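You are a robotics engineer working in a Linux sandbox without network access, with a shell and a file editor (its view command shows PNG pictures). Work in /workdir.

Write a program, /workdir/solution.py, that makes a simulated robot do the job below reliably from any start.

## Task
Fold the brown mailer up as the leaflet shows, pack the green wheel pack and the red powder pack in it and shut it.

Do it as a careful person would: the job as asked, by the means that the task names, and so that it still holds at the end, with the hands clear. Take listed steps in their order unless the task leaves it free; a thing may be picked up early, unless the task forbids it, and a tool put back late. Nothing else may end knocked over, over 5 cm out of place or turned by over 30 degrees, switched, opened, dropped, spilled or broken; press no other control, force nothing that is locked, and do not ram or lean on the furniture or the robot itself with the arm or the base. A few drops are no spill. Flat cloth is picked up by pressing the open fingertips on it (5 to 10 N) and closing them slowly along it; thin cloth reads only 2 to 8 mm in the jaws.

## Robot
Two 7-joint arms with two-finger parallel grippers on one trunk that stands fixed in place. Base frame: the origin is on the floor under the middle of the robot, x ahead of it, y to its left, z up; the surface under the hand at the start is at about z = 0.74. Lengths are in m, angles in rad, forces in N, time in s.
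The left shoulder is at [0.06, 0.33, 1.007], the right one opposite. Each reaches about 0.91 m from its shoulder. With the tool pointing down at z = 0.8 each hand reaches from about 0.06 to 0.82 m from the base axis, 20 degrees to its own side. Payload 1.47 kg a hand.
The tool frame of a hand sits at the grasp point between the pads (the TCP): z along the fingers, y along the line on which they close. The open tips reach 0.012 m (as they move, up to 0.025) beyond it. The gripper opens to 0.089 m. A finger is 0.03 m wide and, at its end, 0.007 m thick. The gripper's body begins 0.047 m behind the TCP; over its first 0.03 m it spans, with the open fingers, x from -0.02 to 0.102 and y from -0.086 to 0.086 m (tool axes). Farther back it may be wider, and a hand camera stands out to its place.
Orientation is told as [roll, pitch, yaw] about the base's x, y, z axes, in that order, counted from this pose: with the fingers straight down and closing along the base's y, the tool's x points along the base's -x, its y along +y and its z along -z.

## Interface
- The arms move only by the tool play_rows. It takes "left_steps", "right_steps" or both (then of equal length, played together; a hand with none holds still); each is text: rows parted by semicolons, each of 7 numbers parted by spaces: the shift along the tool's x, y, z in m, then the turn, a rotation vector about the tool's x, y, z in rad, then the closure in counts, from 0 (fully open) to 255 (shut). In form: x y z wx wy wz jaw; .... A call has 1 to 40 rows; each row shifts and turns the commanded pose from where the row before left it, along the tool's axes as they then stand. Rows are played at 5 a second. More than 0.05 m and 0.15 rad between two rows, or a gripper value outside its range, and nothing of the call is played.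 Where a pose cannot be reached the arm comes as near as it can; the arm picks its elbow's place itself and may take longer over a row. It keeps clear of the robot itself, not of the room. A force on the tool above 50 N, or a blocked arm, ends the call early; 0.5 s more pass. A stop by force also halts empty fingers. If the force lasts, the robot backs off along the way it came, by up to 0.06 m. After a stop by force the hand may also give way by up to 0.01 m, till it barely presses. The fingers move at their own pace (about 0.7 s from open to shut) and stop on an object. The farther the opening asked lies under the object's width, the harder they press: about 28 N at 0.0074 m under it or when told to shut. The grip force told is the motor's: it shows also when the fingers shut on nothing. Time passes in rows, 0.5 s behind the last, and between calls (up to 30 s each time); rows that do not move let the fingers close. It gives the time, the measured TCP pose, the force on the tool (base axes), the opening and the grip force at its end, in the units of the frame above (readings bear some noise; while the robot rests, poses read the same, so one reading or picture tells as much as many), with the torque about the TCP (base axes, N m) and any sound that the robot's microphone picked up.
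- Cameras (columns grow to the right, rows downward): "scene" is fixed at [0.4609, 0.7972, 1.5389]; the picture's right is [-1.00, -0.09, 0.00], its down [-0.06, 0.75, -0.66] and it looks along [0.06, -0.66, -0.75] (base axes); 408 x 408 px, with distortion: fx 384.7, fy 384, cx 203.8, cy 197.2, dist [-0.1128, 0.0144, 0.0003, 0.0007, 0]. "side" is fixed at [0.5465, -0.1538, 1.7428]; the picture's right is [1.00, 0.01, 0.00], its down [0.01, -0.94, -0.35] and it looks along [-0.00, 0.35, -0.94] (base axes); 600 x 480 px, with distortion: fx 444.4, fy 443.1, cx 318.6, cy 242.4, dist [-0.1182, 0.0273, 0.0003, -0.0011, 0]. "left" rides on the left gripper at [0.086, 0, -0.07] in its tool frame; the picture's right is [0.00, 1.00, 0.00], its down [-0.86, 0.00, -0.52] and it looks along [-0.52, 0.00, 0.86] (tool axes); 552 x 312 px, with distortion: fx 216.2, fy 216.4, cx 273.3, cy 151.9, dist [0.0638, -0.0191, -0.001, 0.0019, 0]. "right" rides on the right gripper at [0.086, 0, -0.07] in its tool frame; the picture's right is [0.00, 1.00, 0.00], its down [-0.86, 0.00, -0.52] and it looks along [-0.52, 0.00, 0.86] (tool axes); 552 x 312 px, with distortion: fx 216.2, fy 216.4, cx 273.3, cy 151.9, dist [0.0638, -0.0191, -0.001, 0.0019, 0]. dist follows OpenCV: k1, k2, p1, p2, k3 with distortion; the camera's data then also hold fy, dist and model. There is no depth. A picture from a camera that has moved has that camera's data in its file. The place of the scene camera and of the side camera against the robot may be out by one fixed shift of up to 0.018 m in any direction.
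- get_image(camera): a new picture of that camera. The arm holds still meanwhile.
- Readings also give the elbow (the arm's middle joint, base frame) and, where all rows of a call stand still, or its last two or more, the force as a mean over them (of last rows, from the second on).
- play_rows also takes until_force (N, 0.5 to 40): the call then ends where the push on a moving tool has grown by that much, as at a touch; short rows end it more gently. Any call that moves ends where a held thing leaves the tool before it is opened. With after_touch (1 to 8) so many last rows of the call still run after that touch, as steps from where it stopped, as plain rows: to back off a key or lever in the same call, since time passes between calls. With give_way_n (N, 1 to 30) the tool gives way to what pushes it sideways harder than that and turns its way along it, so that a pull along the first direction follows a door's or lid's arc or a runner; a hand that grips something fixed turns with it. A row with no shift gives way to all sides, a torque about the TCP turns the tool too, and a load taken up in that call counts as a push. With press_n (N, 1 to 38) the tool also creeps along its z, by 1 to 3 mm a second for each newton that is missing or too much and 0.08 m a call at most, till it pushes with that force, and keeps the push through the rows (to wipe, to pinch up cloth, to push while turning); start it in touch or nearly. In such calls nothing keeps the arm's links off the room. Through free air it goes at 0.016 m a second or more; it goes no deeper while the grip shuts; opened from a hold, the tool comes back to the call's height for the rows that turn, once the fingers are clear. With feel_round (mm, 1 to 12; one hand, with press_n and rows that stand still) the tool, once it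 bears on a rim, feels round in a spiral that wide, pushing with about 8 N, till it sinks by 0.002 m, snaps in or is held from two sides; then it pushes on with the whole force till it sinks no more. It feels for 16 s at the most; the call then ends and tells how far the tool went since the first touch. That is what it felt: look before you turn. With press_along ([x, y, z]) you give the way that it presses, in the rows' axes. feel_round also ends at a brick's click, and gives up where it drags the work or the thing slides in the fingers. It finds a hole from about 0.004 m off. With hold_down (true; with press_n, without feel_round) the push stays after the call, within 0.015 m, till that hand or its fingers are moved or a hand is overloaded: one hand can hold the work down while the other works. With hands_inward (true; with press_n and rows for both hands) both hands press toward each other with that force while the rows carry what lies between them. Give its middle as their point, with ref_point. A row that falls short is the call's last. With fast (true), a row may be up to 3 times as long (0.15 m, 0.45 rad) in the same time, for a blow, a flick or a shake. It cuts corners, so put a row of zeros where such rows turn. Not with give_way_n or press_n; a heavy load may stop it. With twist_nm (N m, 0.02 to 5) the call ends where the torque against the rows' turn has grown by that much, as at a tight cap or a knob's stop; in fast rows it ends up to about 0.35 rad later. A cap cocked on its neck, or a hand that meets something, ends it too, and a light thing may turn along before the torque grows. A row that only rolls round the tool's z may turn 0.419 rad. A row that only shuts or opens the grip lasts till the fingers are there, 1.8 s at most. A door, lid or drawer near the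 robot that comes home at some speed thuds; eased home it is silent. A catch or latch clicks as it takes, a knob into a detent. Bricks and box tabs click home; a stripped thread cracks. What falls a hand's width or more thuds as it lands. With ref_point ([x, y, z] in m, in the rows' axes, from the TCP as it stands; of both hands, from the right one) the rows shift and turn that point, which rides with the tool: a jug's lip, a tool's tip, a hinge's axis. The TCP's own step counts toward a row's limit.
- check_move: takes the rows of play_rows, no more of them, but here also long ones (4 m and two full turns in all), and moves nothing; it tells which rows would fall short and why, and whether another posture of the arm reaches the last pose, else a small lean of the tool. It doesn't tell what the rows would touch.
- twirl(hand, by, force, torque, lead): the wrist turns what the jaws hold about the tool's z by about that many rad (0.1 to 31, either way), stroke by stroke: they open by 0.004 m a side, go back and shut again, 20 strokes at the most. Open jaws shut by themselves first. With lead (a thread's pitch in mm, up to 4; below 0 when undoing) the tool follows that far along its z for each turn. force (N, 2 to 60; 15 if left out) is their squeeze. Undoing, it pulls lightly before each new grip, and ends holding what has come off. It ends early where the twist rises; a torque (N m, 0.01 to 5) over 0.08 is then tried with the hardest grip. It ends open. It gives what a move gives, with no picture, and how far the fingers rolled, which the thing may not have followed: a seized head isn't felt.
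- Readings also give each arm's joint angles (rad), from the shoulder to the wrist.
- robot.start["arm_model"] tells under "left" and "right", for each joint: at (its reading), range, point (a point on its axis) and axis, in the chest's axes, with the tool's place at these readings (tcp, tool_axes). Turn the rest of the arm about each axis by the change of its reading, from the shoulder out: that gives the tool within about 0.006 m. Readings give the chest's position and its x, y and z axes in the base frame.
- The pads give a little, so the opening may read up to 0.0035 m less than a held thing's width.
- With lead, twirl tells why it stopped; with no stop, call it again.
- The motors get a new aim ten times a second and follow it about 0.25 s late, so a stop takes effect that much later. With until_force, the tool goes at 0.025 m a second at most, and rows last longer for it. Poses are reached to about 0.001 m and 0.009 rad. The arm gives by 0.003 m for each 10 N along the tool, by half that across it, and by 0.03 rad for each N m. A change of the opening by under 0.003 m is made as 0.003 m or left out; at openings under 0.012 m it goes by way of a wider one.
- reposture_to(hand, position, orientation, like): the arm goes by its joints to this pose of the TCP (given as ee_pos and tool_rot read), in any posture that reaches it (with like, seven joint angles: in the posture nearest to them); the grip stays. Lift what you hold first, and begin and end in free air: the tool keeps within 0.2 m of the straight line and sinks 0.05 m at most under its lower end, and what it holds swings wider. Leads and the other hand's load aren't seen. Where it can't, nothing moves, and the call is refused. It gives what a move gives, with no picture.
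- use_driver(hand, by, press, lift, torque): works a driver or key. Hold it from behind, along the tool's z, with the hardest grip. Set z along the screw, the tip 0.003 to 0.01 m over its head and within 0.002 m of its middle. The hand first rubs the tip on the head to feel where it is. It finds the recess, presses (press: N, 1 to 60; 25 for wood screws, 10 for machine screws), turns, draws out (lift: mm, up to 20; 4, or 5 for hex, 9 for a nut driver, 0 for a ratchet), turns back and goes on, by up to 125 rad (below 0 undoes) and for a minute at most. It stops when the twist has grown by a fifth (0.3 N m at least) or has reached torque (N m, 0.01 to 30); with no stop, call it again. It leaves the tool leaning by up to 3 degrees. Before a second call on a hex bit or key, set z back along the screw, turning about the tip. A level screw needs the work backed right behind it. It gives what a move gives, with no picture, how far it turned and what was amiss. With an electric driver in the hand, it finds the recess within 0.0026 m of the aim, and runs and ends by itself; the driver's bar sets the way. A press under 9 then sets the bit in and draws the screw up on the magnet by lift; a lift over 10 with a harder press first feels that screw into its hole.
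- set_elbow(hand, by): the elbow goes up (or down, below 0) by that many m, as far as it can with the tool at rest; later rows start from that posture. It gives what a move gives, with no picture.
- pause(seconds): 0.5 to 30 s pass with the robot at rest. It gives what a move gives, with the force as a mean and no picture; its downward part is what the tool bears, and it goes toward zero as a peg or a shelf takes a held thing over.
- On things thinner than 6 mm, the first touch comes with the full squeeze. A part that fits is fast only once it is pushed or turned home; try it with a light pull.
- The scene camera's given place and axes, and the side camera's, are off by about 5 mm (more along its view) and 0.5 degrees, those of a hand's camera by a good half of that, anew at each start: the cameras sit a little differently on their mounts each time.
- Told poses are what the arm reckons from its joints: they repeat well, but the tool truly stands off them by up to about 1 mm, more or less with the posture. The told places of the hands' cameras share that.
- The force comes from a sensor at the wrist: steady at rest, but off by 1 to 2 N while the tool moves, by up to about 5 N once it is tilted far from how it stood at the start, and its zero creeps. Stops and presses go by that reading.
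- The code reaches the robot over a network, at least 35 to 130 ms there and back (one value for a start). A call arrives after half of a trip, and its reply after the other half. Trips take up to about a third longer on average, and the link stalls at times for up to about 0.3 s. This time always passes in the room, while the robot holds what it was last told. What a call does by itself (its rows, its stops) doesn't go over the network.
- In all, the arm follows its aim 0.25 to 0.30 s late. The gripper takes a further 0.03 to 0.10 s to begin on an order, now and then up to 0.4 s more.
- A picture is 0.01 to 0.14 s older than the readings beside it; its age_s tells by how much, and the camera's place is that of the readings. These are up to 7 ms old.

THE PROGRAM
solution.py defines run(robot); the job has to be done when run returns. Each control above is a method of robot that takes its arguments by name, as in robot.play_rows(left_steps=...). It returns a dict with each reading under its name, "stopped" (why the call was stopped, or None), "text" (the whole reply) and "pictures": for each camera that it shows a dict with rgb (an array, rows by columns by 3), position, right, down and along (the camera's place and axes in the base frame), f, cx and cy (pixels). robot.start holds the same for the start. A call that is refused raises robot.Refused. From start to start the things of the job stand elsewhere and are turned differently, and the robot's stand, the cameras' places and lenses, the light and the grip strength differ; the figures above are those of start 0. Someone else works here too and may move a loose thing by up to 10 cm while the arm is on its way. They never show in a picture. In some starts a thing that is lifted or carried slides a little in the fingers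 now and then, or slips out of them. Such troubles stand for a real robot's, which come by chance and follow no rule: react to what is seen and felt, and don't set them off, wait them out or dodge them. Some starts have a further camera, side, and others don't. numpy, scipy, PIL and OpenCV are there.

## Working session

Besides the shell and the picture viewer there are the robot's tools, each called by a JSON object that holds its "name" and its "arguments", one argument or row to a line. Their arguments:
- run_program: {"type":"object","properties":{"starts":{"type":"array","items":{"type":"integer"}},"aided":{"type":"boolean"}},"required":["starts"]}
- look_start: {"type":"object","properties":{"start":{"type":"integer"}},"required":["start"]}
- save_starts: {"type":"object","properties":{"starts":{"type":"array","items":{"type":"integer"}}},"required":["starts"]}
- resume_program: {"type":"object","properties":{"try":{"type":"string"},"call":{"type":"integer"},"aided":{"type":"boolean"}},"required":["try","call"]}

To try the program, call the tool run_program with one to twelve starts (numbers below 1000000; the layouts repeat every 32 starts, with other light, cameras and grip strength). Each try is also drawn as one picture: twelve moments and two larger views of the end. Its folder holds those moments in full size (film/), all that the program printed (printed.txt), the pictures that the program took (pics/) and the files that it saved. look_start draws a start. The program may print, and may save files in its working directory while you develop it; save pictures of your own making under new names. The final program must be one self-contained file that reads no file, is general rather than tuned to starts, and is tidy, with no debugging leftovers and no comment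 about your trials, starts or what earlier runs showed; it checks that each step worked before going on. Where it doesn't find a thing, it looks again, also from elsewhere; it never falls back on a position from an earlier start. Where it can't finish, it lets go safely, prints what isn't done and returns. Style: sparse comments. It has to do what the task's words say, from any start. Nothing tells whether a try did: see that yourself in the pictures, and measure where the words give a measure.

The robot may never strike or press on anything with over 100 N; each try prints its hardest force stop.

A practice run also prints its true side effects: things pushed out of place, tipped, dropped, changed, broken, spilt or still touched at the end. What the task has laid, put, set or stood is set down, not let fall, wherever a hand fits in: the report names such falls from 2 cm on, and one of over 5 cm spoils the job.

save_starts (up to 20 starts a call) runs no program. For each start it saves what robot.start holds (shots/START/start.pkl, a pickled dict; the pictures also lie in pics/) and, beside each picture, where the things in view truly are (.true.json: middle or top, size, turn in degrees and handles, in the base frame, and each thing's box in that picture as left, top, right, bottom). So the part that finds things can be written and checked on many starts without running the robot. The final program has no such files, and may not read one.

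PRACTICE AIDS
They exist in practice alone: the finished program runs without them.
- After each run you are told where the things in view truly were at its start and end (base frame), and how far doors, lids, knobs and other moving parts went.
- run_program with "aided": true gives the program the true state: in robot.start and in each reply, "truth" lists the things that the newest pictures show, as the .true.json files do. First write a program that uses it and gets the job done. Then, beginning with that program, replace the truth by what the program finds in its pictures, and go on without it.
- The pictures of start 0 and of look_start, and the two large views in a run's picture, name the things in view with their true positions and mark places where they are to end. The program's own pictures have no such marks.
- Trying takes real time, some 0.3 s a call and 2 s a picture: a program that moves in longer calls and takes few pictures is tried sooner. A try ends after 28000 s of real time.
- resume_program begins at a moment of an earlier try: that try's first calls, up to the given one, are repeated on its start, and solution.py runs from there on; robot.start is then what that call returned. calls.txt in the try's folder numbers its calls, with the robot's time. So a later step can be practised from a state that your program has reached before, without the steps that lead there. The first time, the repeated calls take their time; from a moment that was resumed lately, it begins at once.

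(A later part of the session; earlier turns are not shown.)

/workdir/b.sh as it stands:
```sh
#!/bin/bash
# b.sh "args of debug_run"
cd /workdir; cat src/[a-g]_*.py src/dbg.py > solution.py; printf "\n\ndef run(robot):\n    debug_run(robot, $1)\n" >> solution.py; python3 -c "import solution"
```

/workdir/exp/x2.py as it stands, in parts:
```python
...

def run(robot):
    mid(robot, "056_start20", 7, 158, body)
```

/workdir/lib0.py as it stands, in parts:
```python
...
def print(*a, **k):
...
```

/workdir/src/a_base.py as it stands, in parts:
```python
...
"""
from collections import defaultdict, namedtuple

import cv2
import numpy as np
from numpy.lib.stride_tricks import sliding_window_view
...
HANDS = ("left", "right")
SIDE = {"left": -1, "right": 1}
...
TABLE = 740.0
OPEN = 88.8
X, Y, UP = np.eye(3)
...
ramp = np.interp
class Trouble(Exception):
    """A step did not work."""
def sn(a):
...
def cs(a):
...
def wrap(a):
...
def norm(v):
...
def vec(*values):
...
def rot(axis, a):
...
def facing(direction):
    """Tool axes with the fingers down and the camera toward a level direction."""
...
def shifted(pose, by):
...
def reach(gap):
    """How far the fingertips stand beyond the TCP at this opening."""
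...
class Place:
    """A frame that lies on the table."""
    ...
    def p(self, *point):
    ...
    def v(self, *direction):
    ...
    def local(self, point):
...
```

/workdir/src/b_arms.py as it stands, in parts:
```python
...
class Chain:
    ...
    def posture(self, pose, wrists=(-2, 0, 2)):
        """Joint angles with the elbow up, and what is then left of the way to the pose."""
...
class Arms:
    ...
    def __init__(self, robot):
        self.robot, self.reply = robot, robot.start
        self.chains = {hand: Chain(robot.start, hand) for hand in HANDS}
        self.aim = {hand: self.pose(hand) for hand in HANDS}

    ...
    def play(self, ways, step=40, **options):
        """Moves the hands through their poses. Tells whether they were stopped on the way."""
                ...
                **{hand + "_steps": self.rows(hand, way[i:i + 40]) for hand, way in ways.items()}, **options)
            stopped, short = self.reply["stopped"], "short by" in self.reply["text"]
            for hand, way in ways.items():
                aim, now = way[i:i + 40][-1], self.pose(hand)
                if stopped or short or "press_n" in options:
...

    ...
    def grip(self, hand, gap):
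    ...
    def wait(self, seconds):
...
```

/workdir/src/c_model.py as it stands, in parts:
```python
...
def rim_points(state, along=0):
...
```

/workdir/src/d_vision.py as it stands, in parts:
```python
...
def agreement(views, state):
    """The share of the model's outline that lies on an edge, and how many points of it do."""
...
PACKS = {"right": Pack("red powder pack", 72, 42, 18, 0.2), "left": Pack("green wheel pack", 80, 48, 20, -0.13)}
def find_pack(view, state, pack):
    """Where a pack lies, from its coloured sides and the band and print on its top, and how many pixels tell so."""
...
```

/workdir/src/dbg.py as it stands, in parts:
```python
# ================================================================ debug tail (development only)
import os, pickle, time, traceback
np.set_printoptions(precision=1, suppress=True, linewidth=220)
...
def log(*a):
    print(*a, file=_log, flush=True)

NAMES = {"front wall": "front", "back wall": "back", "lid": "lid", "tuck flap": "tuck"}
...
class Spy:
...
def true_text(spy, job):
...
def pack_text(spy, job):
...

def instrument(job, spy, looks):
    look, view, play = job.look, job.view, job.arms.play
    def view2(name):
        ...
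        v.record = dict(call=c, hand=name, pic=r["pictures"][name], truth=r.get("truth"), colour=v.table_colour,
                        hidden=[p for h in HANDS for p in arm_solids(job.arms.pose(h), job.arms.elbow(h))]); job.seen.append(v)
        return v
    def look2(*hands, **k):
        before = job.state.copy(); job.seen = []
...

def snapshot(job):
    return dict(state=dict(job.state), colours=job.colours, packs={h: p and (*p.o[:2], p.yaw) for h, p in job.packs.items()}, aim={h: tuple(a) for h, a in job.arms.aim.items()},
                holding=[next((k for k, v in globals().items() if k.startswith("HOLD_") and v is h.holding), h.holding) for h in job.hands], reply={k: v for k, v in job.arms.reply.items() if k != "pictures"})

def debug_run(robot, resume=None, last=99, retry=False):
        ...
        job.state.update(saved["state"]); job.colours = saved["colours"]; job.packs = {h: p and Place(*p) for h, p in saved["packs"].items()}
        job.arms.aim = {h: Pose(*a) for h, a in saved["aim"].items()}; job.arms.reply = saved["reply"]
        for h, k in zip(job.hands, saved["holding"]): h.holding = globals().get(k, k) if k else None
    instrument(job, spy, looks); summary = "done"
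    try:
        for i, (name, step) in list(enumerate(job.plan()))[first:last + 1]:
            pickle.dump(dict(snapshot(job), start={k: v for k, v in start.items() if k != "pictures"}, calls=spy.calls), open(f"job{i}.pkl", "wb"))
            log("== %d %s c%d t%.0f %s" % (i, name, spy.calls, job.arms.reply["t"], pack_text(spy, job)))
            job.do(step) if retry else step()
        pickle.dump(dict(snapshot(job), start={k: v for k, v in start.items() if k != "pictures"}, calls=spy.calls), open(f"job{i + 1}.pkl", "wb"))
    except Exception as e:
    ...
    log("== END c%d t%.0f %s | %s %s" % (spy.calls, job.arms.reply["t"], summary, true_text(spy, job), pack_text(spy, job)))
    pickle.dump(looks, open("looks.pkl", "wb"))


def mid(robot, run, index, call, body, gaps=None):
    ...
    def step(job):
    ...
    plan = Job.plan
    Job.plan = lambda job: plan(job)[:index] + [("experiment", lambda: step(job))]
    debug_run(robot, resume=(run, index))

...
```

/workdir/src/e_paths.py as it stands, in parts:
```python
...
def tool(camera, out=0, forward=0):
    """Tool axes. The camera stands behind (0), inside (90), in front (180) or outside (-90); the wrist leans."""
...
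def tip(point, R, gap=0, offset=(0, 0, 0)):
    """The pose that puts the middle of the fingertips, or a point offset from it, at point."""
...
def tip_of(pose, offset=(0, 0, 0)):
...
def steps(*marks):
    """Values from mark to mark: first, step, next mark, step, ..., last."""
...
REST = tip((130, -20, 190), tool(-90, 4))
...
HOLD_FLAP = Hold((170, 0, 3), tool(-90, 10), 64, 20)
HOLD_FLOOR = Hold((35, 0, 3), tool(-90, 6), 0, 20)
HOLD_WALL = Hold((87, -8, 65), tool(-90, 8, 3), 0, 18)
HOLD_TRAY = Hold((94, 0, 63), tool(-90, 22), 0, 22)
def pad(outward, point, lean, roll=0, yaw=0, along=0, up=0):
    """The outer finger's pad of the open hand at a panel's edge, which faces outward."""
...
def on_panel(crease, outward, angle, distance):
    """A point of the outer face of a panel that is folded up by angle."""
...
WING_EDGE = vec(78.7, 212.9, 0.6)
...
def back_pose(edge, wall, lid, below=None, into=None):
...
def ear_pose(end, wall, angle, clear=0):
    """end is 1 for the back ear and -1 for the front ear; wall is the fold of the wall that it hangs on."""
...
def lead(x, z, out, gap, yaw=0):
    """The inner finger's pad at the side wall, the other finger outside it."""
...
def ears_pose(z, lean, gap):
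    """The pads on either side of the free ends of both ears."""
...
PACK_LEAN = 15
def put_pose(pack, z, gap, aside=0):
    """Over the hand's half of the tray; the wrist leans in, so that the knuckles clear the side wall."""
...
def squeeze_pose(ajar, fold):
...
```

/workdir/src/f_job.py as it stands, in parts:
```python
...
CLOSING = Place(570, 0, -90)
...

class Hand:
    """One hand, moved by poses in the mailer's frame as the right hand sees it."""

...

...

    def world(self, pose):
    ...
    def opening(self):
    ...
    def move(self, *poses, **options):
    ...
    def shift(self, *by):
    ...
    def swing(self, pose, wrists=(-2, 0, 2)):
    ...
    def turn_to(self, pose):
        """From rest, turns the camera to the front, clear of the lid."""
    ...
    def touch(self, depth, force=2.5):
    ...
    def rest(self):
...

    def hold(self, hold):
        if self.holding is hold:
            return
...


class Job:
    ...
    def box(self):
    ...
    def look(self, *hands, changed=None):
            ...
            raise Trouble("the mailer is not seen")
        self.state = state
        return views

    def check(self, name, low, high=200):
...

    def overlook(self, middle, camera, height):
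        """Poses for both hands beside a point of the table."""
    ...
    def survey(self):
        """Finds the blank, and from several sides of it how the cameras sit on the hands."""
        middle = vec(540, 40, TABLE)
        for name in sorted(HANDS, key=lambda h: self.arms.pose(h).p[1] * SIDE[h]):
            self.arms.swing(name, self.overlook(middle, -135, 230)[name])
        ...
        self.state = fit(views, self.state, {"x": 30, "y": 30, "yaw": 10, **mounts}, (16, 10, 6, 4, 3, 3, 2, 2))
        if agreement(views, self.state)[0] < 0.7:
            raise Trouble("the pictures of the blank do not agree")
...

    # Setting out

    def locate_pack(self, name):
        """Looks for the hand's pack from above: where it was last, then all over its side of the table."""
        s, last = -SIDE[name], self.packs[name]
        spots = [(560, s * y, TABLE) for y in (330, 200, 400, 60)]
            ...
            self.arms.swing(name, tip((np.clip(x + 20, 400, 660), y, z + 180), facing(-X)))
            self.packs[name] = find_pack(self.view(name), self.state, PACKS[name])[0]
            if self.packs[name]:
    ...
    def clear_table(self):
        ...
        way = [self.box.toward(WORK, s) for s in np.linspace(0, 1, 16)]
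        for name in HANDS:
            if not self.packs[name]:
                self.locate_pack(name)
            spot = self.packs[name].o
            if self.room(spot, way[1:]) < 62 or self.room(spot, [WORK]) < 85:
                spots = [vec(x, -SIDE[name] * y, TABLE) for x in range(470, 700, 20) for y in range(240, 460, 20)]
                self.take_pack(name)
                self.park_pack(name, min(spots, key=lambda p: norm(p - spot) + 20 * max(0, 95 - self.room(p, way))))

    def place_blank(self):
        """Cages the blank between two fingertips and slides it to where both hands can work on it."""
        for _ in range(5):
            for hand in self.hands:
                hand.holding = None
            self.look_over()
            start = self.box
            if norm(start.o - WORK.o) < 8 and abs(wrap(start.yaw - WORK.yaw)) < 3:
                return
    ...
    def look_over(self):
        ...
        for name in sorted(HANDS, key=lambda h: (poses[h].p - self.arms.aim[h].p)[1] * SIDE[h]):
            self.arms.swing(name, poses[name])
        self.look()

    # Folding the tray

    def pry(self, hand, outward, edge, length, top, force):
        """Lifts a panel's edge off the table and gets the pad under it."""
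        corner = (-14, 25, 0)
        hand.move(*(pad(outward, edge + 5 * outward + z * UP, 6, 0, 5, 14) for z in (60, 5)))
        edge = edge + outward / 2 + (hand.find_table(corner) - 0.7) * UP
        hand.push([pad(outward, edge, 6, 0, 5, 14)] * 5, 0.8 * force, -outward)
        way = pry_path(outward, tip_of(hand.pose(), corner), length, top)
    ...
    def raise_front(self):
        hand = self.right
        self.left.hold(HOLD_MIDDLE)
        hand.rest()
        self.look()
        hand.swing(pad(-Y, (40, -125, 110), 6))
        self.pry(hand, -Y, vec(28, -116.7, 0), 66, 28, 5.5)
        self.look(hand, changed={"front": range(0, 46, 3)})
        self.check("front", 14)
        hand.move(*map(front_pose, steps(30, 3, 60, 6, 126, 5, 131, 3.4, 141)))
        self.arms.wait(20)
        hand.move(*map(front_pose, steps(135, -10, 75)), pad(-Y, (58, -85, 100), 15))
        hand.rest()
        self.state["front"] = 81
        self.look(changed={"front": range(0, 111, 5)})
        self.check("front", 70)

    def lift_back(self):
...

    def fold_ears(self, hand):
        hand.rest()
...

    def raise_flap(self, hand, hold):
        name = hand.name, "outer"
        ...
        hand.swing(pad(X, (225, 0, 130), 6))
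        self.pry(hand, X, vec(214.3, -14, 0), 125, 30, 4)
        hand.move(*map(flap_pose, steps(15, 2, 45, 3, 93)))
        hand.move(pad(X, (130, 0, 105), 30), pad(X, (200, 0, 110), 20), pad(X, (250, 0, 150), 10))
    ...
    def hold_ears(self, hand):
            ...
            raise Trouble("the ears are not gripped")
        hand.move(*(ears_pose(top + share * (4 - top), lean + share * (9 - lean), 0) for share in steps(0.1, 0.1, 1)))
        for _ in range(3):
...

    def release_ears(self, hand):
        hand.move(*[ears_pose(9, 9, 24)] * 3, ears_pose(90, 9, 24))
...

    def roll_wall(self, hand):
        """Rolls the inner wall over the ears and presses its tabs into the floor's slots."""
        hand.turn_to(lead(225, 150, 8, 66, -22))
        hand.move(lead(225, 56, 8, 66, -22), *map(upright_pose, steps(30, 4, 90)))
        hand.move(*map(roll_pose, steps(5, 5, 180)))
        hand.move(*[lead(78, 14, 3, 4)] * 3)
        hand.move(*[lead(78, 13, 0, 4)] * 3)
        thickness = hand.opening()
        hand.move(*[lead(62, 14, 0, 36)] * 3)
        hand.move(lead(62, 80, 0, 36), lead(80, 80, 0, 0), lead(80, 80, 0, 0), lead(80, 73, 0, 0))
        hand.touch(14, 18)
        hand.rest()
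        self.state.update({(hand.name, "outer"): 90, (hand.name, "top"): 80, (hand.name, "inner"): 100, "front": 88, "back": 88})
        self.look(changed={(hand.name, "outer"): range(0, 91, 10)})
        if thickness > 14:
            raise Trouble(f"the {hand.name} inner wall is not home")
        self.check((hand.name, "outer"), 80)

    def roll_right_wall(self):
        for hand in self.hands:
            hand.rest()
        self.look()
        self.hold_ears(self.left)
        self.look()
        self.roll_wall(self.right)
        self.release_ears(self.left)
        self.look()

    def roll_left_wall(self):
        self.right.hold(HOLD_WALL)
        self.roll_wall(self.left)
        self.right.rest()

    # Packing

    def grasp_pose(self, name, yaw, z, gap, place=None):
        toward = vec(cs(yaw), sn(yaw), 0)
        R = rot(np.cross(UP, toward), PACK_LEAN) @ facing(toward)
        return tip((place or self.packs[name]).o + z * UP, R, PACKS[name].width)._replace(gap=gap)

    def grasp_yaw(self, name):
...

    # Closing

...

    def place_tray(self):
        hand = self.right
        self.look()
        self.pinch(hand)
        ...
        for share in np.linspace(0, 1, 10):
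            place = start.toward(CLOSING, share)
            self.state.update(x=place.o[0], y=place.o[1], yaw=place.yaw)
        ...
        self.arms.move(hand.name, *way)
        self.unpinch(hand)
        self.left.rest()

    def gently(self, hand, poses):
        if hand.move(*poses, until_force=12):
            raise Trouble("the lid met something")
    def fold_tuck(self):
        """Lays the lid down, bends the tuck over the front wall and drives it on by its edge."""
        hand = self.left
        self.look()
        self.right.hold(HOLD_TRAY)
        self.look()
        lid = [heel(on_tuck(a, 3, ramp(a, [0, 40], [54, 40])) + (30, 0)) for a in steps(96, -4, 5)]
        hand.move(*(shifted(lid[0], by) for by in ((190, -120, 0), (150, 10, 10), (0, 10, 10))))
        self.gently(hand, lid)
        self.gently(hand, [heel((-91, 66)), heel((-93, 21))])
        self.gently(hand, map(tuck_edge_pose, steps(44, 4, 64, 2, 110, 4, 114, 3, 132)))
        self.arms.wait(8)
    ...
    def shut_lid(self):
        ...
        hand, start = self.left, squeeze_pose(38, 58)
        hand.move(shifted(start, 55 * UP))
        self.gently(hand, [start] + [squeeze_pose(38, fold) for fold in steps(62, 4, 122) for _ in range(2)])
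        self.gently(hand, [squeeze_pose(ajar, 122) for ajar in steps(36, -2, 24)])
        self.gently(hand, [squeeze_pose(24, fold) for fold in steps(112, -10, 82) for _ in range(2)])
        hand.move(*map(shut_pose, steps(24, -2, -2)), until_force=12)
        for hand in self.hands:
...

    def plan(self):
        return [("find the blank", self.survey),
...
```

```bash
cd /workdir; cp -r src /tmp/src_061; python3 - <<'EOF'
import re
def sub(s, old, new):
    assert s.count(old) == 1, (s.count(old), old)
    return s.replace(old, new)
def between(s, a, b, new):
    i = s.index(a); j = s.index(b, i) if b else len(s)
    return s[:i] + new + s[j:]

s = open('src/b_arms.py').read()
s = sub(s, "        self.robot, self.reply = robot, robot.start\n", "        self.robot, self.reply, self.clicks = robot, robot.start, 0\n")
s = sub(s, '''            stopped, short = self.reply["stopped"], "short by" in self.reply["text"]\n''',
 '''            stopped, short = self.reply["stopped"], "short by" in self.reply["text"]
            self.clicks += self.reply["text"].count("click")\n''')
open('src/b_arms.py', 'w').write(s)

s = open('src/f_job.py').read()
s = sub(s, '''class Hand:
''', '''def in_the_way(points, pose):
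    """Whether a hand that comes down to this pose would meet any of the points."""
    x, y, z = ((points - pose.p) @ pose.R).T
    return np.any((abs(y) < pose.gap / 2 + ramp(-z, [-25, 20, 45], [16, 24, 52])) & (z < reach(pose.gap) + 8)
                  & (x > ramp(-z, [55, 65], [-28, -80])) & (x < ramp(-z, [40, 50], [28, 114])))


class Hand:
''')
s = sub(s, '''    def hold(self, hold):
''', '''    def let_go(self):
        """Frees the fingers from what they grip, and lifts them."""
        if self.opening() > self.arms.aim[self.name].gap + 2:
            if self.opening() > PACKS[self.name].width - 4 and self.holding == "pack":
                self.touch(200, 4)
            self.arms.grip(self.name, min(OPEN, self.opening() + 16))
        self.holding = None
        self.shift(0, 0, max(0, 170 - tip_of(self.pose())[2]))

    def hold(self, hold):
''')
s = sub(s, '''        self.state = state
        return views
''', '''        before, self.state = self.box, state
        if norm(self.box.o - before.o) > 20 and any(hand.holding for hand in self.hands):
            raise Trouble("the mailer has moved")
        return views
''')
s = sub(s, '''    def overlook(self, middle''', '''    def review(self, folds):
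        """Finds out how the mailer and these folds stand, from other places if need be."""
        for hand in self.hands:
            hand.rest()
        for by in ((0, 0, 0), (30, -90, 60), (70, 50, 90)):
            self.arms.play({hand.name: [hand.world(shifted(REST, by))] for hand in self.hands})
            try:
                return self.look(changed={name: range(0, 111, 5) for name in folds})
            except Trouble:
                continue
        raise Trouble("the mailer is not seen")

    def overlook(self, middle''')
s = sub(s, '''        middle = vec(540, 40, TABLE)
''', '''        middle, self.state = vec(540, 40, TABLE), defaultdict(float)
''')
s = between(s, '''        if agreement(views, self.state)[0] < 0.7:''', '''    # Setting out''', '''        for name in HANDS:
            self.packs[name] = self.best_pack(views, name)
        if agreement(views, self.state)[0] < 0.7:
            raise Trouble("the pictures of the blank do not agree")

    def best_pack(self, views, name):
        return max((find_pack(v, self.state, PACKS[name]) for v in views if v.hand == name), key=lambda f: f[1])[0]

''')
s = between(s, '''        s, last = -SIDE[name], self.packs[name]''', '''            self.packs[name] = find_pack''', '''        spots = [(x, -SIDE[name] * y) for y in (330, 130, 440) for x in (500, 670)]
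        for x, y in ([self.packs[name].o[:2]] if self.packs.get(name) else []) + spots:
            height = 250 if abs(y - self.box.o[1]) < 260 else 180
            self.arms.swing(name, tip((np.clip(x - 50, 380, 620), y, TABLE + height), facing(-X)))
''')
s = sub(s, '''        for _ in range(5):
            for hand in self.hands:
                hand.holding = None
            self.look_over()
            start = self.box
''', '''        for _ in range(10):
            self.look_over()
            self.clear_table()
            start = self.box
''')
s = sub(s, '''            self.arms.swing(name, poses[name])
        self.look()
''', '''            self.arms.swing(name, poses[name])
        views = self.look()
        for name in HANDS:
            self.packs[name] = self.best_pack(views, name) or self.packs[name]

    def set_out(self):
        self.survey()
        self.place_blank()
''')
s = sub(s, '''        corner = (-14, 25, 0)
''', '''        corner = (-14, 25, 0)
        if edge[2] > 20:
            return hand.move(*(pad(outward, edge + 12 * outward + z * UP, 30, up=9) for z in (60, 0)))
''')
s = sub(s, '''        hand.swing(pad(-Y, (40, -125, 110), 6))
        self.pry(hand, -Y, vec(28, -116.7, 0), 66, 28, 5.5)
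        self.look(hand, changed={"front": range(0, 46, 3)})
        self.check("front", 14)
        hand.move(*map(front_pose, steps(30, 3, 60, 6, 126, 5, 131, 3.4, 141)))
        self.arms.wait(20)
        hand.move(*map(front_pose, steps(135, -10, 75)), pad(-Y, (58, -85, 100), 15))
        hand.rest()
        self.state["front"] = 81
        self.look(changed={"front": range(0, 111, 5)})
        self.check("front", 70)
''', '''        hand.swing(pad(-Y, (40, -125, 110), 6))
        self.pry(hand, -Y, 28 * X + on_panel(54, -Y, max(0, self.state["front"] - 2), 62.7), 66, 28, 5.5)
        self.look(hand, changed={"front": range(0, 71, 3)})
        self.check("front", 14)
        hand.move(*map(front_pose, steps(30, 3, 60, 6, 126, 3, 135)))
        self.arms.wait(20)
        hand.move(*map(front_pose, steps(130, -10, 70)), pad(-Y, (58, -88, 100), 15))
        hand.rest()
        self.state["front"] = 77
        self.look(changed={"front": range(0, 111, 5)})
        self.check("front", 68)
''')
s = sub(s, '''        self.pry(hand, X, vec(214.3, -14, 0), 125, 30, 4)
''', '''        self.pry(hand, X, on_panel(83.3, X, max(0, self.state[name] - 1), 131) - 14 * Y, 125, 30, 4)
''')
s = sub(s, '''        hand = self.right
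        self.lift_back()
        self.left.hold(HOLD_FLAP)
''', '''        hand = self.right
        if self.state["back"] < 12:
            self.lift_back()
        else:
            below = back_pose(WING_EDGE, min(18, self.state["back"] - 5), 0, 8, -3)
            hand.swing(tip((190, 130, 150), below.R))
            hand.move(tip((190, 230, 100), below.R), shifted(below, (40, 30, 0)), below)
        self.left.hold(HOLD_FLAP)
''')
s = between(s, '''    def fold_ears(self, hand):''', '''    def raise_flap(''', '''    def fold_ear(self, hand, wall):
        name, end = (hand.name, wall + " ear"), 1 if wall == "back" else -1
        hand.rest()
        self.other(hand).hold(HOLD_FLOOR)
        self.look()
        fold = np.clip(self.state[wall], 72, 88)
        start = ear_pose(end, fold, 0, 14)
        hand.swing(shifted(start, (60, 0, 110)))
        hand.move(shifted(start, (60, 0, 60)), start, *(ear_pose(end, fold, a) for a in steps(0, 6, 144)))
        self.arms.wait(10)
        hand.move(*(ear_pose(end, fold, a) for a in steps(134, -12, 74)))
        hand.shift(50, 0, 60)
        hand.rest()
        self.state[name] = 85
        self.look(changed={name: range(0, 101, 10)})
        self.check(name, 35)
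        self.state[name] = 85

''')
s = between(s, '''        hand.move(*(ears_pose(top + share''', '''    def release_ears''', '''        hand.move(*(ears_pose(top + share * (6 - top), lean + share * (9 - lean), 0) for share in steps(0.1, 0.1, 1)))
        self.state.update(front=83, back=83)
        self.look(changed={"front": [83], "back": [83]})
        front, back = self.state["front"], self.state["back"]
        # Past upright, the front wall would get under the side wall's top. The fingers settle 3.4 mm above their aim.
        aim = tip_of(hand.pose())[2] - min(87 - (front + back) / 2, 88.5 - front) / 1.13 - 3.4
        hand.shift(0, 0, np.clip(aim, 1, 11) - 6)
        self.look()

''')
s = between(s, '''    def roll_wall(self, hand):''', '''    # Packing''', '''    def roll_wall(self, hand):
        """Rolls the inner wall over the ears and squeezes it against the outer one."""
        hand.turn_to(lead(225, 150, 8, 66, -22))
        hand.move(lead(225, 56, 8, 66, -22), *map(upright_pose, steps(30, 4, 90)))
        hand.move(*map(roll_pose, steps(5, 5, 180)))
        self.state.update({(hand.name, "outer"): 90, (hand.name, "top"): 80, (hand.name, "inner"): 100, "front": 88, "back": 88})
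        hand.move(*[lead(78, 14, 3, 4)] * 3)
        hand.move(*[lead(78, 13, 0, 4)] * 3)
        thickness = hand.opening()
        hand.move(*[lead(62, 14, 0, 36)] * 3)
        hand.move(lead(62, 80, 0, 36), lead(80, 80, 0, 0), lead(80, 80, 0, 0), lead(80, 73, 0, 0))
        if thickness > 14:
            raise Trouble(f"the {hand.name} inner wall is not home")
        hand.touch(14, 18)
        hand.rest()

    def latch_wall(self, hand, clicks):
        """Presses on the side wall until so many tabs have been heard to click into the floor."""
        for hold in (None, HOLD_WALL, HOLD_WALL._replace(point=(84, -30, 65), force=24),
                     HOLD_WALL._replace(point=(87, 12, 65), force=28)):
            if hold:
                hand.hold(hold)
            for each in self.hands:
                each.rest()
            self.look(changed={(hand.name, "outer"): range(0, 91, 10)})
            self.check((hand.name, "outer"), 80)
            if self.arms.clicks >= clicks:
                return
        raise Trouble(f"the {hand.name} wall's tabs have not clicked")

    def roll_right_wall(self):
        if self.state["right", "outer"] < 80:
            for hand in self.hands:
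                hand.rest()
            self.look()
            self.hold_ears(self.left)
            self.roll_wall(self.right)
            self.release_ears(self.left)
        self.latch_wall(self.right, 2)

    def roll_left_wall(self):
        if self.state["left", "outer"] < 80:
            self.right.hold(HOLD_WALL)
            self.roll_wall(self.left)
        self.latch_wall(self.left, 4)

''')
s = between(s, '''    def grasp_pose(self''', '''    # Closing''', '''    def grasp_pose(self, name, yaw, z, gap):
        toward = vec(cs(yaw), sn(yaw), 0)
        R = rot(np.cross(UP, toward), PACK_LEAN) @ facing(toward)
        return tip(self.packs[name].o + z * UP, R, PACKS[name].width)._replace(gap=gap)

    def grasp_yaw(self, name):
        """Of the two ways to take a pack across, the one in reach that keeps the hand clear of mailer and wall."""
        def room(yaw):
            pose = self.grasp_pose(name, yaw, 7, 0)
            camera = pose.p + pose.R @ (104, 0, -60)
            return (min(120, np.linalg.norm(rim - camera, axis=1).min(), camera[1] + 560)
                    - 20 * self.arms.chains[name].posture(shifted(pose, 110 * UP))[1] - 10 * cs(yaw))

        rim = rim_points(self.state)
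        rim = rim[rim[:, 2] > TABLE + 8] if self.state["back"] > 45 else rim[:1] - 500 * UP
        yaws = [yaw for yaw in self.packs[name].yaw + vec(0, 180)
                if not any(in_the_way(rim, self.grasp_pose(name, yaw, z, 80)) for z in (7, 60, 120))]
        return max(yaws, key=room) if yaws else None

    def take_pack(self, hand):
        name, pack = hand.name, PACKS[hand.name]
        for _ in range(5):
            self.locate_pack(name)
            expected, yaw = self.packs[name], self.grasp_yaw(name)
            if yaw is None:
                hand.rest()
                away = self.box.local(expected.o) * (1, 1, 0)
                self.slide_tray(self.other(hand), Place(*(self.box.o - self.box.R @ away * 65 / norm(away))[:2], self.box.yaw))
                continue
            self.arms.swing(name, self.grasp_pose(name, yaw, 165 if self.state["back"] > 45 else 130, 80))
            self.arms.move(name, self.grasp_pose(name, yaw, 55, 80))
            seen = find_pack(self.view(name), self.state, pack)[0]
            self.packs[name] = seen or expected
            if seen and norm(seen.o - expected.o) < 15 and abs(wrap(seen.yaw - expected.yaw)) < 15:
                yaw += wrap(seen.yaw - expected.yaw)
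                self.arms.move(name, self.grasp_pose(name, yaw, 35, 80))
                if not self.arms.move(name, self.grasp_pose(name, yaw, 7, 80), until_force=8):
                    self.arms.grip(name, 0)
                    if abs(hand.opening() - pack.width) < 4:
                        hand.holding = "pack"
                        return
                    self.arms.grip(name, 80)
            hand.shift(0, 0, 120)
        raise Trouble(f"the {pack.name} cannot be gripped")

    def check_held(self, hand):
        if abs(hand.opening() - PACKS[hand.name].width) > 4:
            raise Trouble(f"the {PACKS[hand.name].name} slipped")

    def set_down(self, hand):
        """Lowers the held pack the last way and lets go of it."""
        self.check_held(hand)
        hand.touch(16)
        self.arms.grip(hand.name, PACKS[hand.name].width + 10)
        hand.holding = None

    def park_pack(self, hand, spot):
        name, start = hand.name, self.arms.aim[hand.name]
        self.arms.move(name, shifted(start, 15 * UP), shifted(start, spot - self.packs[name].o + 15 * UP), step=20)
        self.packs[name] = Place(*spot[:2], self.packs[name].yaw)
        hand.shift(0, 0, -5)
        self.set_down(hand)
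        hand.shift(0, 0, 130)

    def is_packed(self, hand):
        """Whether the other hand's camera, from between its open fingers, sees this hand's pack in the tray."""
        other = self.other(hand)
        other.move(*[REST._replace(gap=OPEN)] * 4)
        seen = find_pack(self.look(other)[0], self.state, PACKS[hand.name])[0]
        other.move(*[REST] * 4)
        return seen and np.all(abs(self.box.local(seen.o)[:2]) < (62, 32))

    def put_pack(self, hand):
        pack, aside = PACKS[hand.name], put_pose(PACKS[hand.name], 100, 0, 260)
        self.take_pack(hand)
        hand.shift(0, 0, 30)
        hand.shift(max(0, 280 - hand.pose().p[0]), 0, 50)
        self.check_held(hand)
        hand.swing(aside, wrists=(-2.5,))
        self.look(self.other(hand))
        self.check_held(hand)
        hand.move(put_pose(pack, 105, 0))
        self.check_held(hand)
        if hand.move(put_pose(pack, 60, 0), put_pose(pack, 26, 0), until_force=6) and tip_of(hand.pose())[2] > 50:
            hand.move(put_pose(pack, 105, 0), aside, tip((300, -15, 100), tool(180, 0, PACK_LEAN)))
            raise Trouble(f"the {pack.name} met the tray's rim")
        self.set_down(hand)
        hand.move(*(put_pose(pack, z, pack.width + 10) for z in (30, 60, 100)))
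        hand.rest()
        if not self.is_packed(hand):
            raise Trouble(f"the {pack.name} is not seen in the tray")

    def pack(self, hand):
        if not self.is_packed(hand):
            self.put_pack(hand)

''')
s = sub(s, '''                self.take_pack(name)
                self.park_pack(name, min(''', '''                self.take_pack(hand)
                self.park_pack(hand, min(''')
s = sub(s, '''        for name in HANDS:
            if not self.packs[name]:
                self.locate_pack(name)''', '''        for name, hand in zip(HANDS, self.hands):
            if not self.packs[name]:
                self.locate_pack(name)''')
s = sub(s, '''    def place_tray(self):
        hand = self.right
        self.look()''', '''    def slide_tray(self, hand, goal):
        self.look()''')
s = sub(s, "start.toward(CLOSING, share)", "start.toward(goal, share)")
s = sub(s, '''        self.unpinch(hand)
        self.left.rest()
''', '''        self.unpinch(hand)
        self.look()
        if norm(self.box.o - goal.o) > 20:
            raise Trouble("the tray did not come along")
''')
s = sub(s, '''        hand = self.left
        self.look()
        self.right.hold(HOLD_TRAY)
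''', '''        hand = self.left
        self.right.hold(HOLD_TRAY)
''')
s = sub(s, '''        hand.move(shifted(start, 55 * UP))
        self.gently(hand, [start] + [squeeze_pose(38, fold) for fold in steps(62, 4, 122) for _ in range(2)])
        self.gently(hand, [squeeze_pose(ajar, 122) for ajar in steps(36, -2, 24)])
        self.gently(hand, [squeeze_pose(24, fold) for fold in steps(112, -10, 82) for _ in range(2)])
''', '''        self.right.hold(HOLD_TRAY)
        hand.move(shifted(start, 55 * UP))
        if self.state["lid"] < 68:
            self.gently(hand, [start] + [squeeze_pose(38, fold) for fold in steps(62, 4, 122) for _ in range(2)])
            self.gently(hand, [squeeze_pose(ajar, 122) for ajar in steps(36, -2, 24)])
            self.gently(hand, [squeeze_pose(24, fold) for fold in steps(112, -10, 82) for _ in range(2)])
''')
s = between(s, '''    def plan(self):''', None, '''    # The whole

    def plan(self):
        """The steps, each with the folds that it changes."""
        left, right = self.hands
        return [("set the blank out", self.set_out, None),
                ("raise the front wall", self.raise_front, ["front"]),
                ("raise the back wall", self.raise_back, ["back", "lid"]),
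                *((f"fold the {hand.name} {wall} ear", partial(self.fold_ear, hand, wall), [])
                  for hand in self.hands for wall in ("back", "front")),
                ("raise the right side", partial(self.raise_flap, right, HOLD_FLOOR), [("right", "outer")]),
                ("roll the right side", self.roll_right_wall, [("right", "outer"), "front", "back"]),
                ("raise the left side", partial(self.raise_flap, left, HOLD_WALL), [("left", "outer")]),
                ("roll the left side", self.roll_left_wall, [("left", "outer")]),
                *((f"pack the {PACKS[hand.name].name}", partial(self.pack, hand), []) for hand in (right, left)),
                *((f"fold the {hand.name} wing", partial(self.fold_wing, hand), [(hand.name, "wing")]) for hand in (right, left)),
                ("slide the tray back", partial(self.slide_tray, right, CLOSING), []),
                ("fold the tuck", self.fold_tuck, ["lid", "tuck"]),
                ("shut the lid", self.shut_lid, ["lid", "tuck"])]

    def let_go(self):
        """Lifts the working hand first, then the one that holds the mailer."""
        for hand in sorted(self.hands, key=lambda hand: hand.holding is not None):
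            with suppress(Trouble, self.robot.Refused):
                hand.let_go()

    def do(self, name, step, folds):
        """Carries out a step. If it fails, lets go, looks how things stand and tries again."""
        for attempt in range(4):
            try:
                if attempt and folds is not None:
                    self.review(folds)
                step()
                return True
            except (Trouble, self.robot.Refused) as trouble:
                print(f"Could not {name}: {trouble}.")
                self.let_go()
        return False
''')
open('src/f_job.py', 'w').write(s)

open('src/g_run.py', 'w').write('''

def run(robot):
    job = Job(robot)
    plan = job.plan()
    while plan and job.do(*plan[0]):
        plan.pop(0)
    if plan:
        print("Not done: " + ", ".join(name for name, _, _ in plan) + ".")
    else:
        print("The mailer is folded, packed and shut.")
''')
s = open('src/a_base.py').read()
s = sub(s, "from collections import defaultdict, namedtuple\n", "from collections import defaultdict, namedtuple\nfrom contextlib import suppress\nfrom functools import partial\n")
open('src/a_base.py', 'w').write(s)
EOF
grep -n "rim\[:1\]" src/f_job.py
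```

```text
479:        rim = rim[rim[:, 2] > TABLE + 8] if self.state["back"] > 45 else rim[:1] - 500 * UP
```

```bash
cd /workdir; cat > ed.py <<'EOF'
def sub(s, old, new):
    assert s.count(old) == 1, (s.count(old), old)
    return s.replace(old, new)
def between(s, a, b, new):
    assert s.count(a) >= 1, a
    i = s.index(a); j = s.index(b, i) if b else len(s)
    return s[:i] + new + s[j:]
class F:
    def __init__(self, name): self.name = '/workdir/src/' + name
    def __enter__(self): self.s = open(self.name).read(); return self
    def sub(self, a, b): self.s = sub(self.s, a, b)
    def between(self, a, b, new): self.s = between(self.s, a, b, new)
    def __exit__(self, t, *a):
        if t is None: open(self.name, 'w').write(self.s)
EOF
python3 - <<'EOF'
from ed import *
with F('f_job.py') as f:
    f.sub('''        rim = rim[rim[:, 2] > TABLE + 8] if self.state["back"] > 45 else rim[:1] - 500 * UP
''', '')
    f.sub('''    """Whether a hand that comes down to this pose would meet any of the points."""
    x, y, z = ((points - pose.p) @ pose.R).T
''', '''    """Whether a hand that comes down to this pose would meet any of the points that stand off the table."""
    x, y, z = ((points[points[:, 2] > TABLE + 8] - pose.p) @ pose.R).T
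''')
    f.sub('''            if self.opening() > PACKS[self.name].width - 4 and self.holding == "pack":''', '''            if self.holding == "pack":''')
    f.sub('''any(hand.holding for hand in self.hands):''', '''any(hand.holding not in (None, "pack") for hand in self.hands):''')
    f.sub('''                hand.let_go()
''', '''                hand.let_go()
                if self.state["front"] > 10:
                    hand.rest()
''')
with F('dbg.py') as f:
    f.sub('''    print(*a, file=_log, flush=True)
''', '''    builtins.print(*a, file=_log, flush=True)
def print(*a):
    builtins.print(*a); log("!!", *a)
    if sys.exc_info()[0]: log("".join("      " + "%s:%d %s\\n" % (f.name, f.lineno, f.line[:110]) for f in traceback.extract_tb(sys.exc_info()[2])[1:]), end="") if False else log("     at " + " > ".join("%s:%d" % (f.name, f.lineno) for f in traceback.extract_tb(sys.exc_info()[2])[1:]))
''')
    f.between('''    if sys.exc_info()[0]: log("".join''', '''
NAMES =''', '''    if sys.exc_info()[0]: log("!!   at " + " > ".join("%s:%d" % (f.name, f.lineno) for f in traceback.extract_tb(sys.exc_info()[2])[1:]))
''')
    f.sub('import os, pickle, time, traceback', 'import builtins, os, pickle, sys, time, traceback')
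    f.sub('''job.seen.append(v)
''', '''job.seen.append(v)
        v.record["state"] = dict(job.state); ALL_VIEWS.append(v.record); job.all.append(v); del job.all[:-8]
''')
    f.sub('''def instrument(job, spy, looks):
''', '''ALL_VIEWS = []
def instrument(job, spy, looks):
    job.all = []; survey = job.survey; finder = globals()["find_pack"]
    def survey2():
        try: survey()
        finally: log(" S c%d %s | %s | %s" % (spy.calls, " ".join("%.2f/%d" % agreement([v], job.state) for v in job.all), true_text(spy, job), pack_text(spy, job)))
    def finder2(view, state, pack):
        place, score = finder(view, state, pack); T = [t for t in view.record["truth"] or [] if t["name"] == pack.name]
        if T and (place or view.p[2] < 930): log(" P c%d %s %s true(%.0f %.0f %.0f y%.0f t%.0f)" % (view.record["call"], pack.name[0], "e(%.0f %.0f %.0f) s%d" % (*(place.o - 1000 * np.array(T[0]["centre"]))[:2], wrap(place.yaw - T[0]["yaw"]), score) if place else "none", *1000 * np.array(T[0]["centre"]), T[0]["yaw"], T[0]["tilt"]))
        return place, score
    job.survey = survey2; globals()["find_pack"] = finder2
''')
    f.sub('return dict(state=dict(job.state),', 'return dict(clicks=job.arms.clicks, state=dict(job.state),')
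    f.sub('job.arms.reply = saved["reply"]\n', 'job.arms.reply = saved["reply"]; job.arms.clicks = saved.get("clicks", 0)\n')
    f.sub('for i, (name, step) in list', 'for i, (name, step, folds) in list')
    f.sub('''            job.do(step) if retry else step()
''', '''            if not retry: step()
            elif not job.do(name, step, folds): raise Trouble("given up")
''')
    f.sub('''    pickle.dump(looks, open("looks.pkl", "wb"))''', '''    pickle.dump(looks, open("looks.pkl", "wb")); pickle.dump([r for r in ALL_VIEWS if not any(r is v for l in looks for v in l["views"])], open("views.pkl", "wb"))''')
    f.sub('[("experiment", lambda: step(job))]', '[("experiment", lambda: step(job), None)]')
    f.sub('Job.plan = lambda job: plan(job)[:index] +', 'Job.plan = lambda job: (plan(job) + [None] * 3)[:index] +')
    f.sub('''        for i, (name, step, folds) in list(enumerate(job.plan()))[first:last + 1]:
''', '''        for i, (name, step, folds) in list(enumerate(job.plan()))[first:last + 1]:
''')
EOF
./b.sh 'retry=True' && python3 -m pyflakes solution.py 2>/dev/null | head; sed -n '/def clear_table/,/def place_blank/p' src/f_job.py
```

```text
    def clear_table(self):
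        """Moves the packs out of the blank's way."""
        way = [self.box.toward(WORK, s) for s in np.linspace(0, 1, 16)]
        for name, hand in zip(HANDS, self.hands):
            if not self.packs[name]:
                self.locate_pack(name)
            spot = self.packs[name].o
            if self.room(spot, way[1:]) < 62 or self.room(spot, [WORK]) < 85:
                spots = [vec(x, -SIDE[name] * y, TABLE) for x in range(470, 700, 20) for y in range(240, 460, 20)]
                self.take_pack(hand)
                self.park_pack(hand, min(spots, key=lambda p: norm(p - spot) + 20 * max(0, 95 - self.room(p, way))))

    def place_blank(self):
```

{"name": "run_program", "arguments": {
  "starts": [2],
  "aided": true
}}

```text
start 2: the program ran to its end; ended at 840 s after 360 calls; force stops 0; side effects: none; picture: runs/062_start2/film.png
truly, at the start (base frame, m): brown mailer middle [0.525, 0.081, 0.741], turned 49.0 degrees; green wheel pack middle [0.592, 0.399, 0.75], turned -137.0 degrees; brown mailer inside top [0.522, 0.084, 0.743], turned 49.0 degrees; red powder pack middle [0.566, -0.211, 0.749], turned -56.0 degrees; brown mailer left inner wall middle [0.404, -0.058, 0.741], turned to 0.0 degrees (shut 90.0, open 0.0); brown mailer left wall top middle [0.426, -0.032, 0.741], turned to 0.0 degrees (shut 90.0, open 0.0); brown mailer left front ear middle [0.52, -0.053, 0.741], turned to -0.0 degrees (shut 90.0, open 0.0); brown mailer left outer wall middle [0.449, -0.006, 0.741], turned to -0.0 degrees (shut 90.0, open 0.0); brown mailer left back ear middle [0.393, 0.058, 0.741], turned to 0.0 degrees (shut 90.0, open 0.0); brown mailer front wall middle [0.589, 0.025, 0.741], turned to 0.0 degrees (shut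 90.0, open 0.0); brown mailer lid middle [0.397, 0.193, 0.741], turned to -0.0 degrees (shut 90.0, open 0.0); brown mailer right lid wing middle [0.46, 0.264, 0.741], turned to 0.0 degrees (shut 90.0, open 0.0); brown mailer back wall middle [0.461, 0.137, 0.741], turned to -0.0 degrees (shut 90.0, open 0.0); brown mailer tuck flap middle [0.337, 0.245, 0.741], turned to -0.0 degrees (shut 90.0, open 0.0); brown mailer right back ear middle [0.53, 0.214, 0.741], turned to 0.0 degrees (shut 90.0, open 0.0); brown mailer left lid wing middle [0.335, 0.121, 0.741], turned to 0.0 degrees (shut 90.0, open 0.0)
truly, at the end (base frame, m): brown mailer middle [0.502, 0.003, 0.741], turned -85.0 degrees; green wheel pack middle [0.592, 0.399, 0.75], turned -137.0 degrees; brown mailer inside top [0.506, 0.004, 0.743], turned -85.0 degrees; red powder pack middle [0.591, -0.302, 0.749], turned -55.0 degrees; brown mailer right lid wing middle [0.586, -0.085, 0.855], turned to 0.9 degrees (shut 90.0, open 0.0); brown mailer left lid wing middle [0.57, 0.105, 0.855], turned to 0.0 degrees (shut 90.0, open 0.0); brown mailer right inner wall middle [0.511, -0.106, 0.809], turned to 64.9 degrees (shut 90.0, open 0.0); brown mailer right wall top middle [0.513, -0.128, 0.786], turned to 34.4 degrees (shut 90.0, open 0.0); brown mailer tuck flap middle [0.593, 0.011, 0.933], turned to 0.1 degrees (shut 90.0, open 0.0); brown mailer right front ear middle [0.472, -0.083, 0.776], turned to 82.1 degrees (shut 90.0, open 0.0); brown mailer left front ear middle [0.458, 0.082, 0.776], turned to 84.8 degrees (shut 90.0, open 0.0); brown mailer lid middle [0.578, 0.01, 0.855], turned to 0.3 degrees (shut 90.0, open 0.0); brown mailer right back ear middle [0.545, -0.075, 0.776], turned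 to 84.3 degrees (shut 90.0, open 0.0); brown mailer right outer wall middle [0.511, -0.104, 0.762], turned to 40.3 degrees (shut 90.0, open 0.0); brown mailer left back ear middle [0.531, 0.089, 0.776], turned to 82.2 degrees (shut 90.0, open 0.0); brown mailer left wall top middle [0.489, 0.153, 0.742], turned to -0.3 degrees (shut 90.0, open 0.0)
truly, parts that move: brown mailer left inner wall turns from 90 (shut) to 0 (open) degrees: 0 at the start, 0 to 0.6 on the way, 0.3 at the end; brown mailer left wall top turns from 90 (shut) to 0 (open) degrees: 0 at the start, -2.3 to 0 on the way, -0.3 at the end; brown mailer left front ear turns from 90 (shut) to 0 (open) degrees: -0 at the start, -0 to 142.9 on the way, 84.8 at the end; brown mailer left outer wall turns from 90 (shut) to 0 (open) degrees: -0 at the start, -0.1 to 0.8 on the way, 0.1 at the end; brown mailer left back ear turns from 90 (shut) to 0 (open) degrees: 0 at the start, -1.5 to 138.8 on the way, 82.2 at the end; brown mailer front wall turns from 90 (shut) to 0 (open) degrees: 0 at the start, -0.1 to 132.6 on the way, 79 at the end; brown mailer lid turns from 90 (shut) to 0 (open) degrees: -0 at the start, -0.1 to 10.2 on the way, 0.3 at the end; brown mailer right lid wing turns from 90 (shut) to 0 (open) degrees: 0 at the start, -1 to 2.5 on the way, 0.9 at the end
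Could not fold the right back ear: the arm was stopped (stopped in row 6 (right hand): the arm was blocked (forearm on something outside); the commanded pose is now the measured one).
Could not fold the right back ear: the arm was stopped (stopped in row 6 (right hand): the arm was blocked (forearm on something outside); the commanded pose is now the measured one).
Could not fold the right back ear: the arm was stopped (stopped in row 6 (right hand): the arm was blocked (forearm on something outside); the commanded pose is now the measured one).
Could not roll the right side: the right outer stands at 51 degrees.
Could not roll the right side: the right inner wall is not home.
Could not roll the right side: the right inner wall is not home.
Could not roll the right side: the right inner wall is not home.
```

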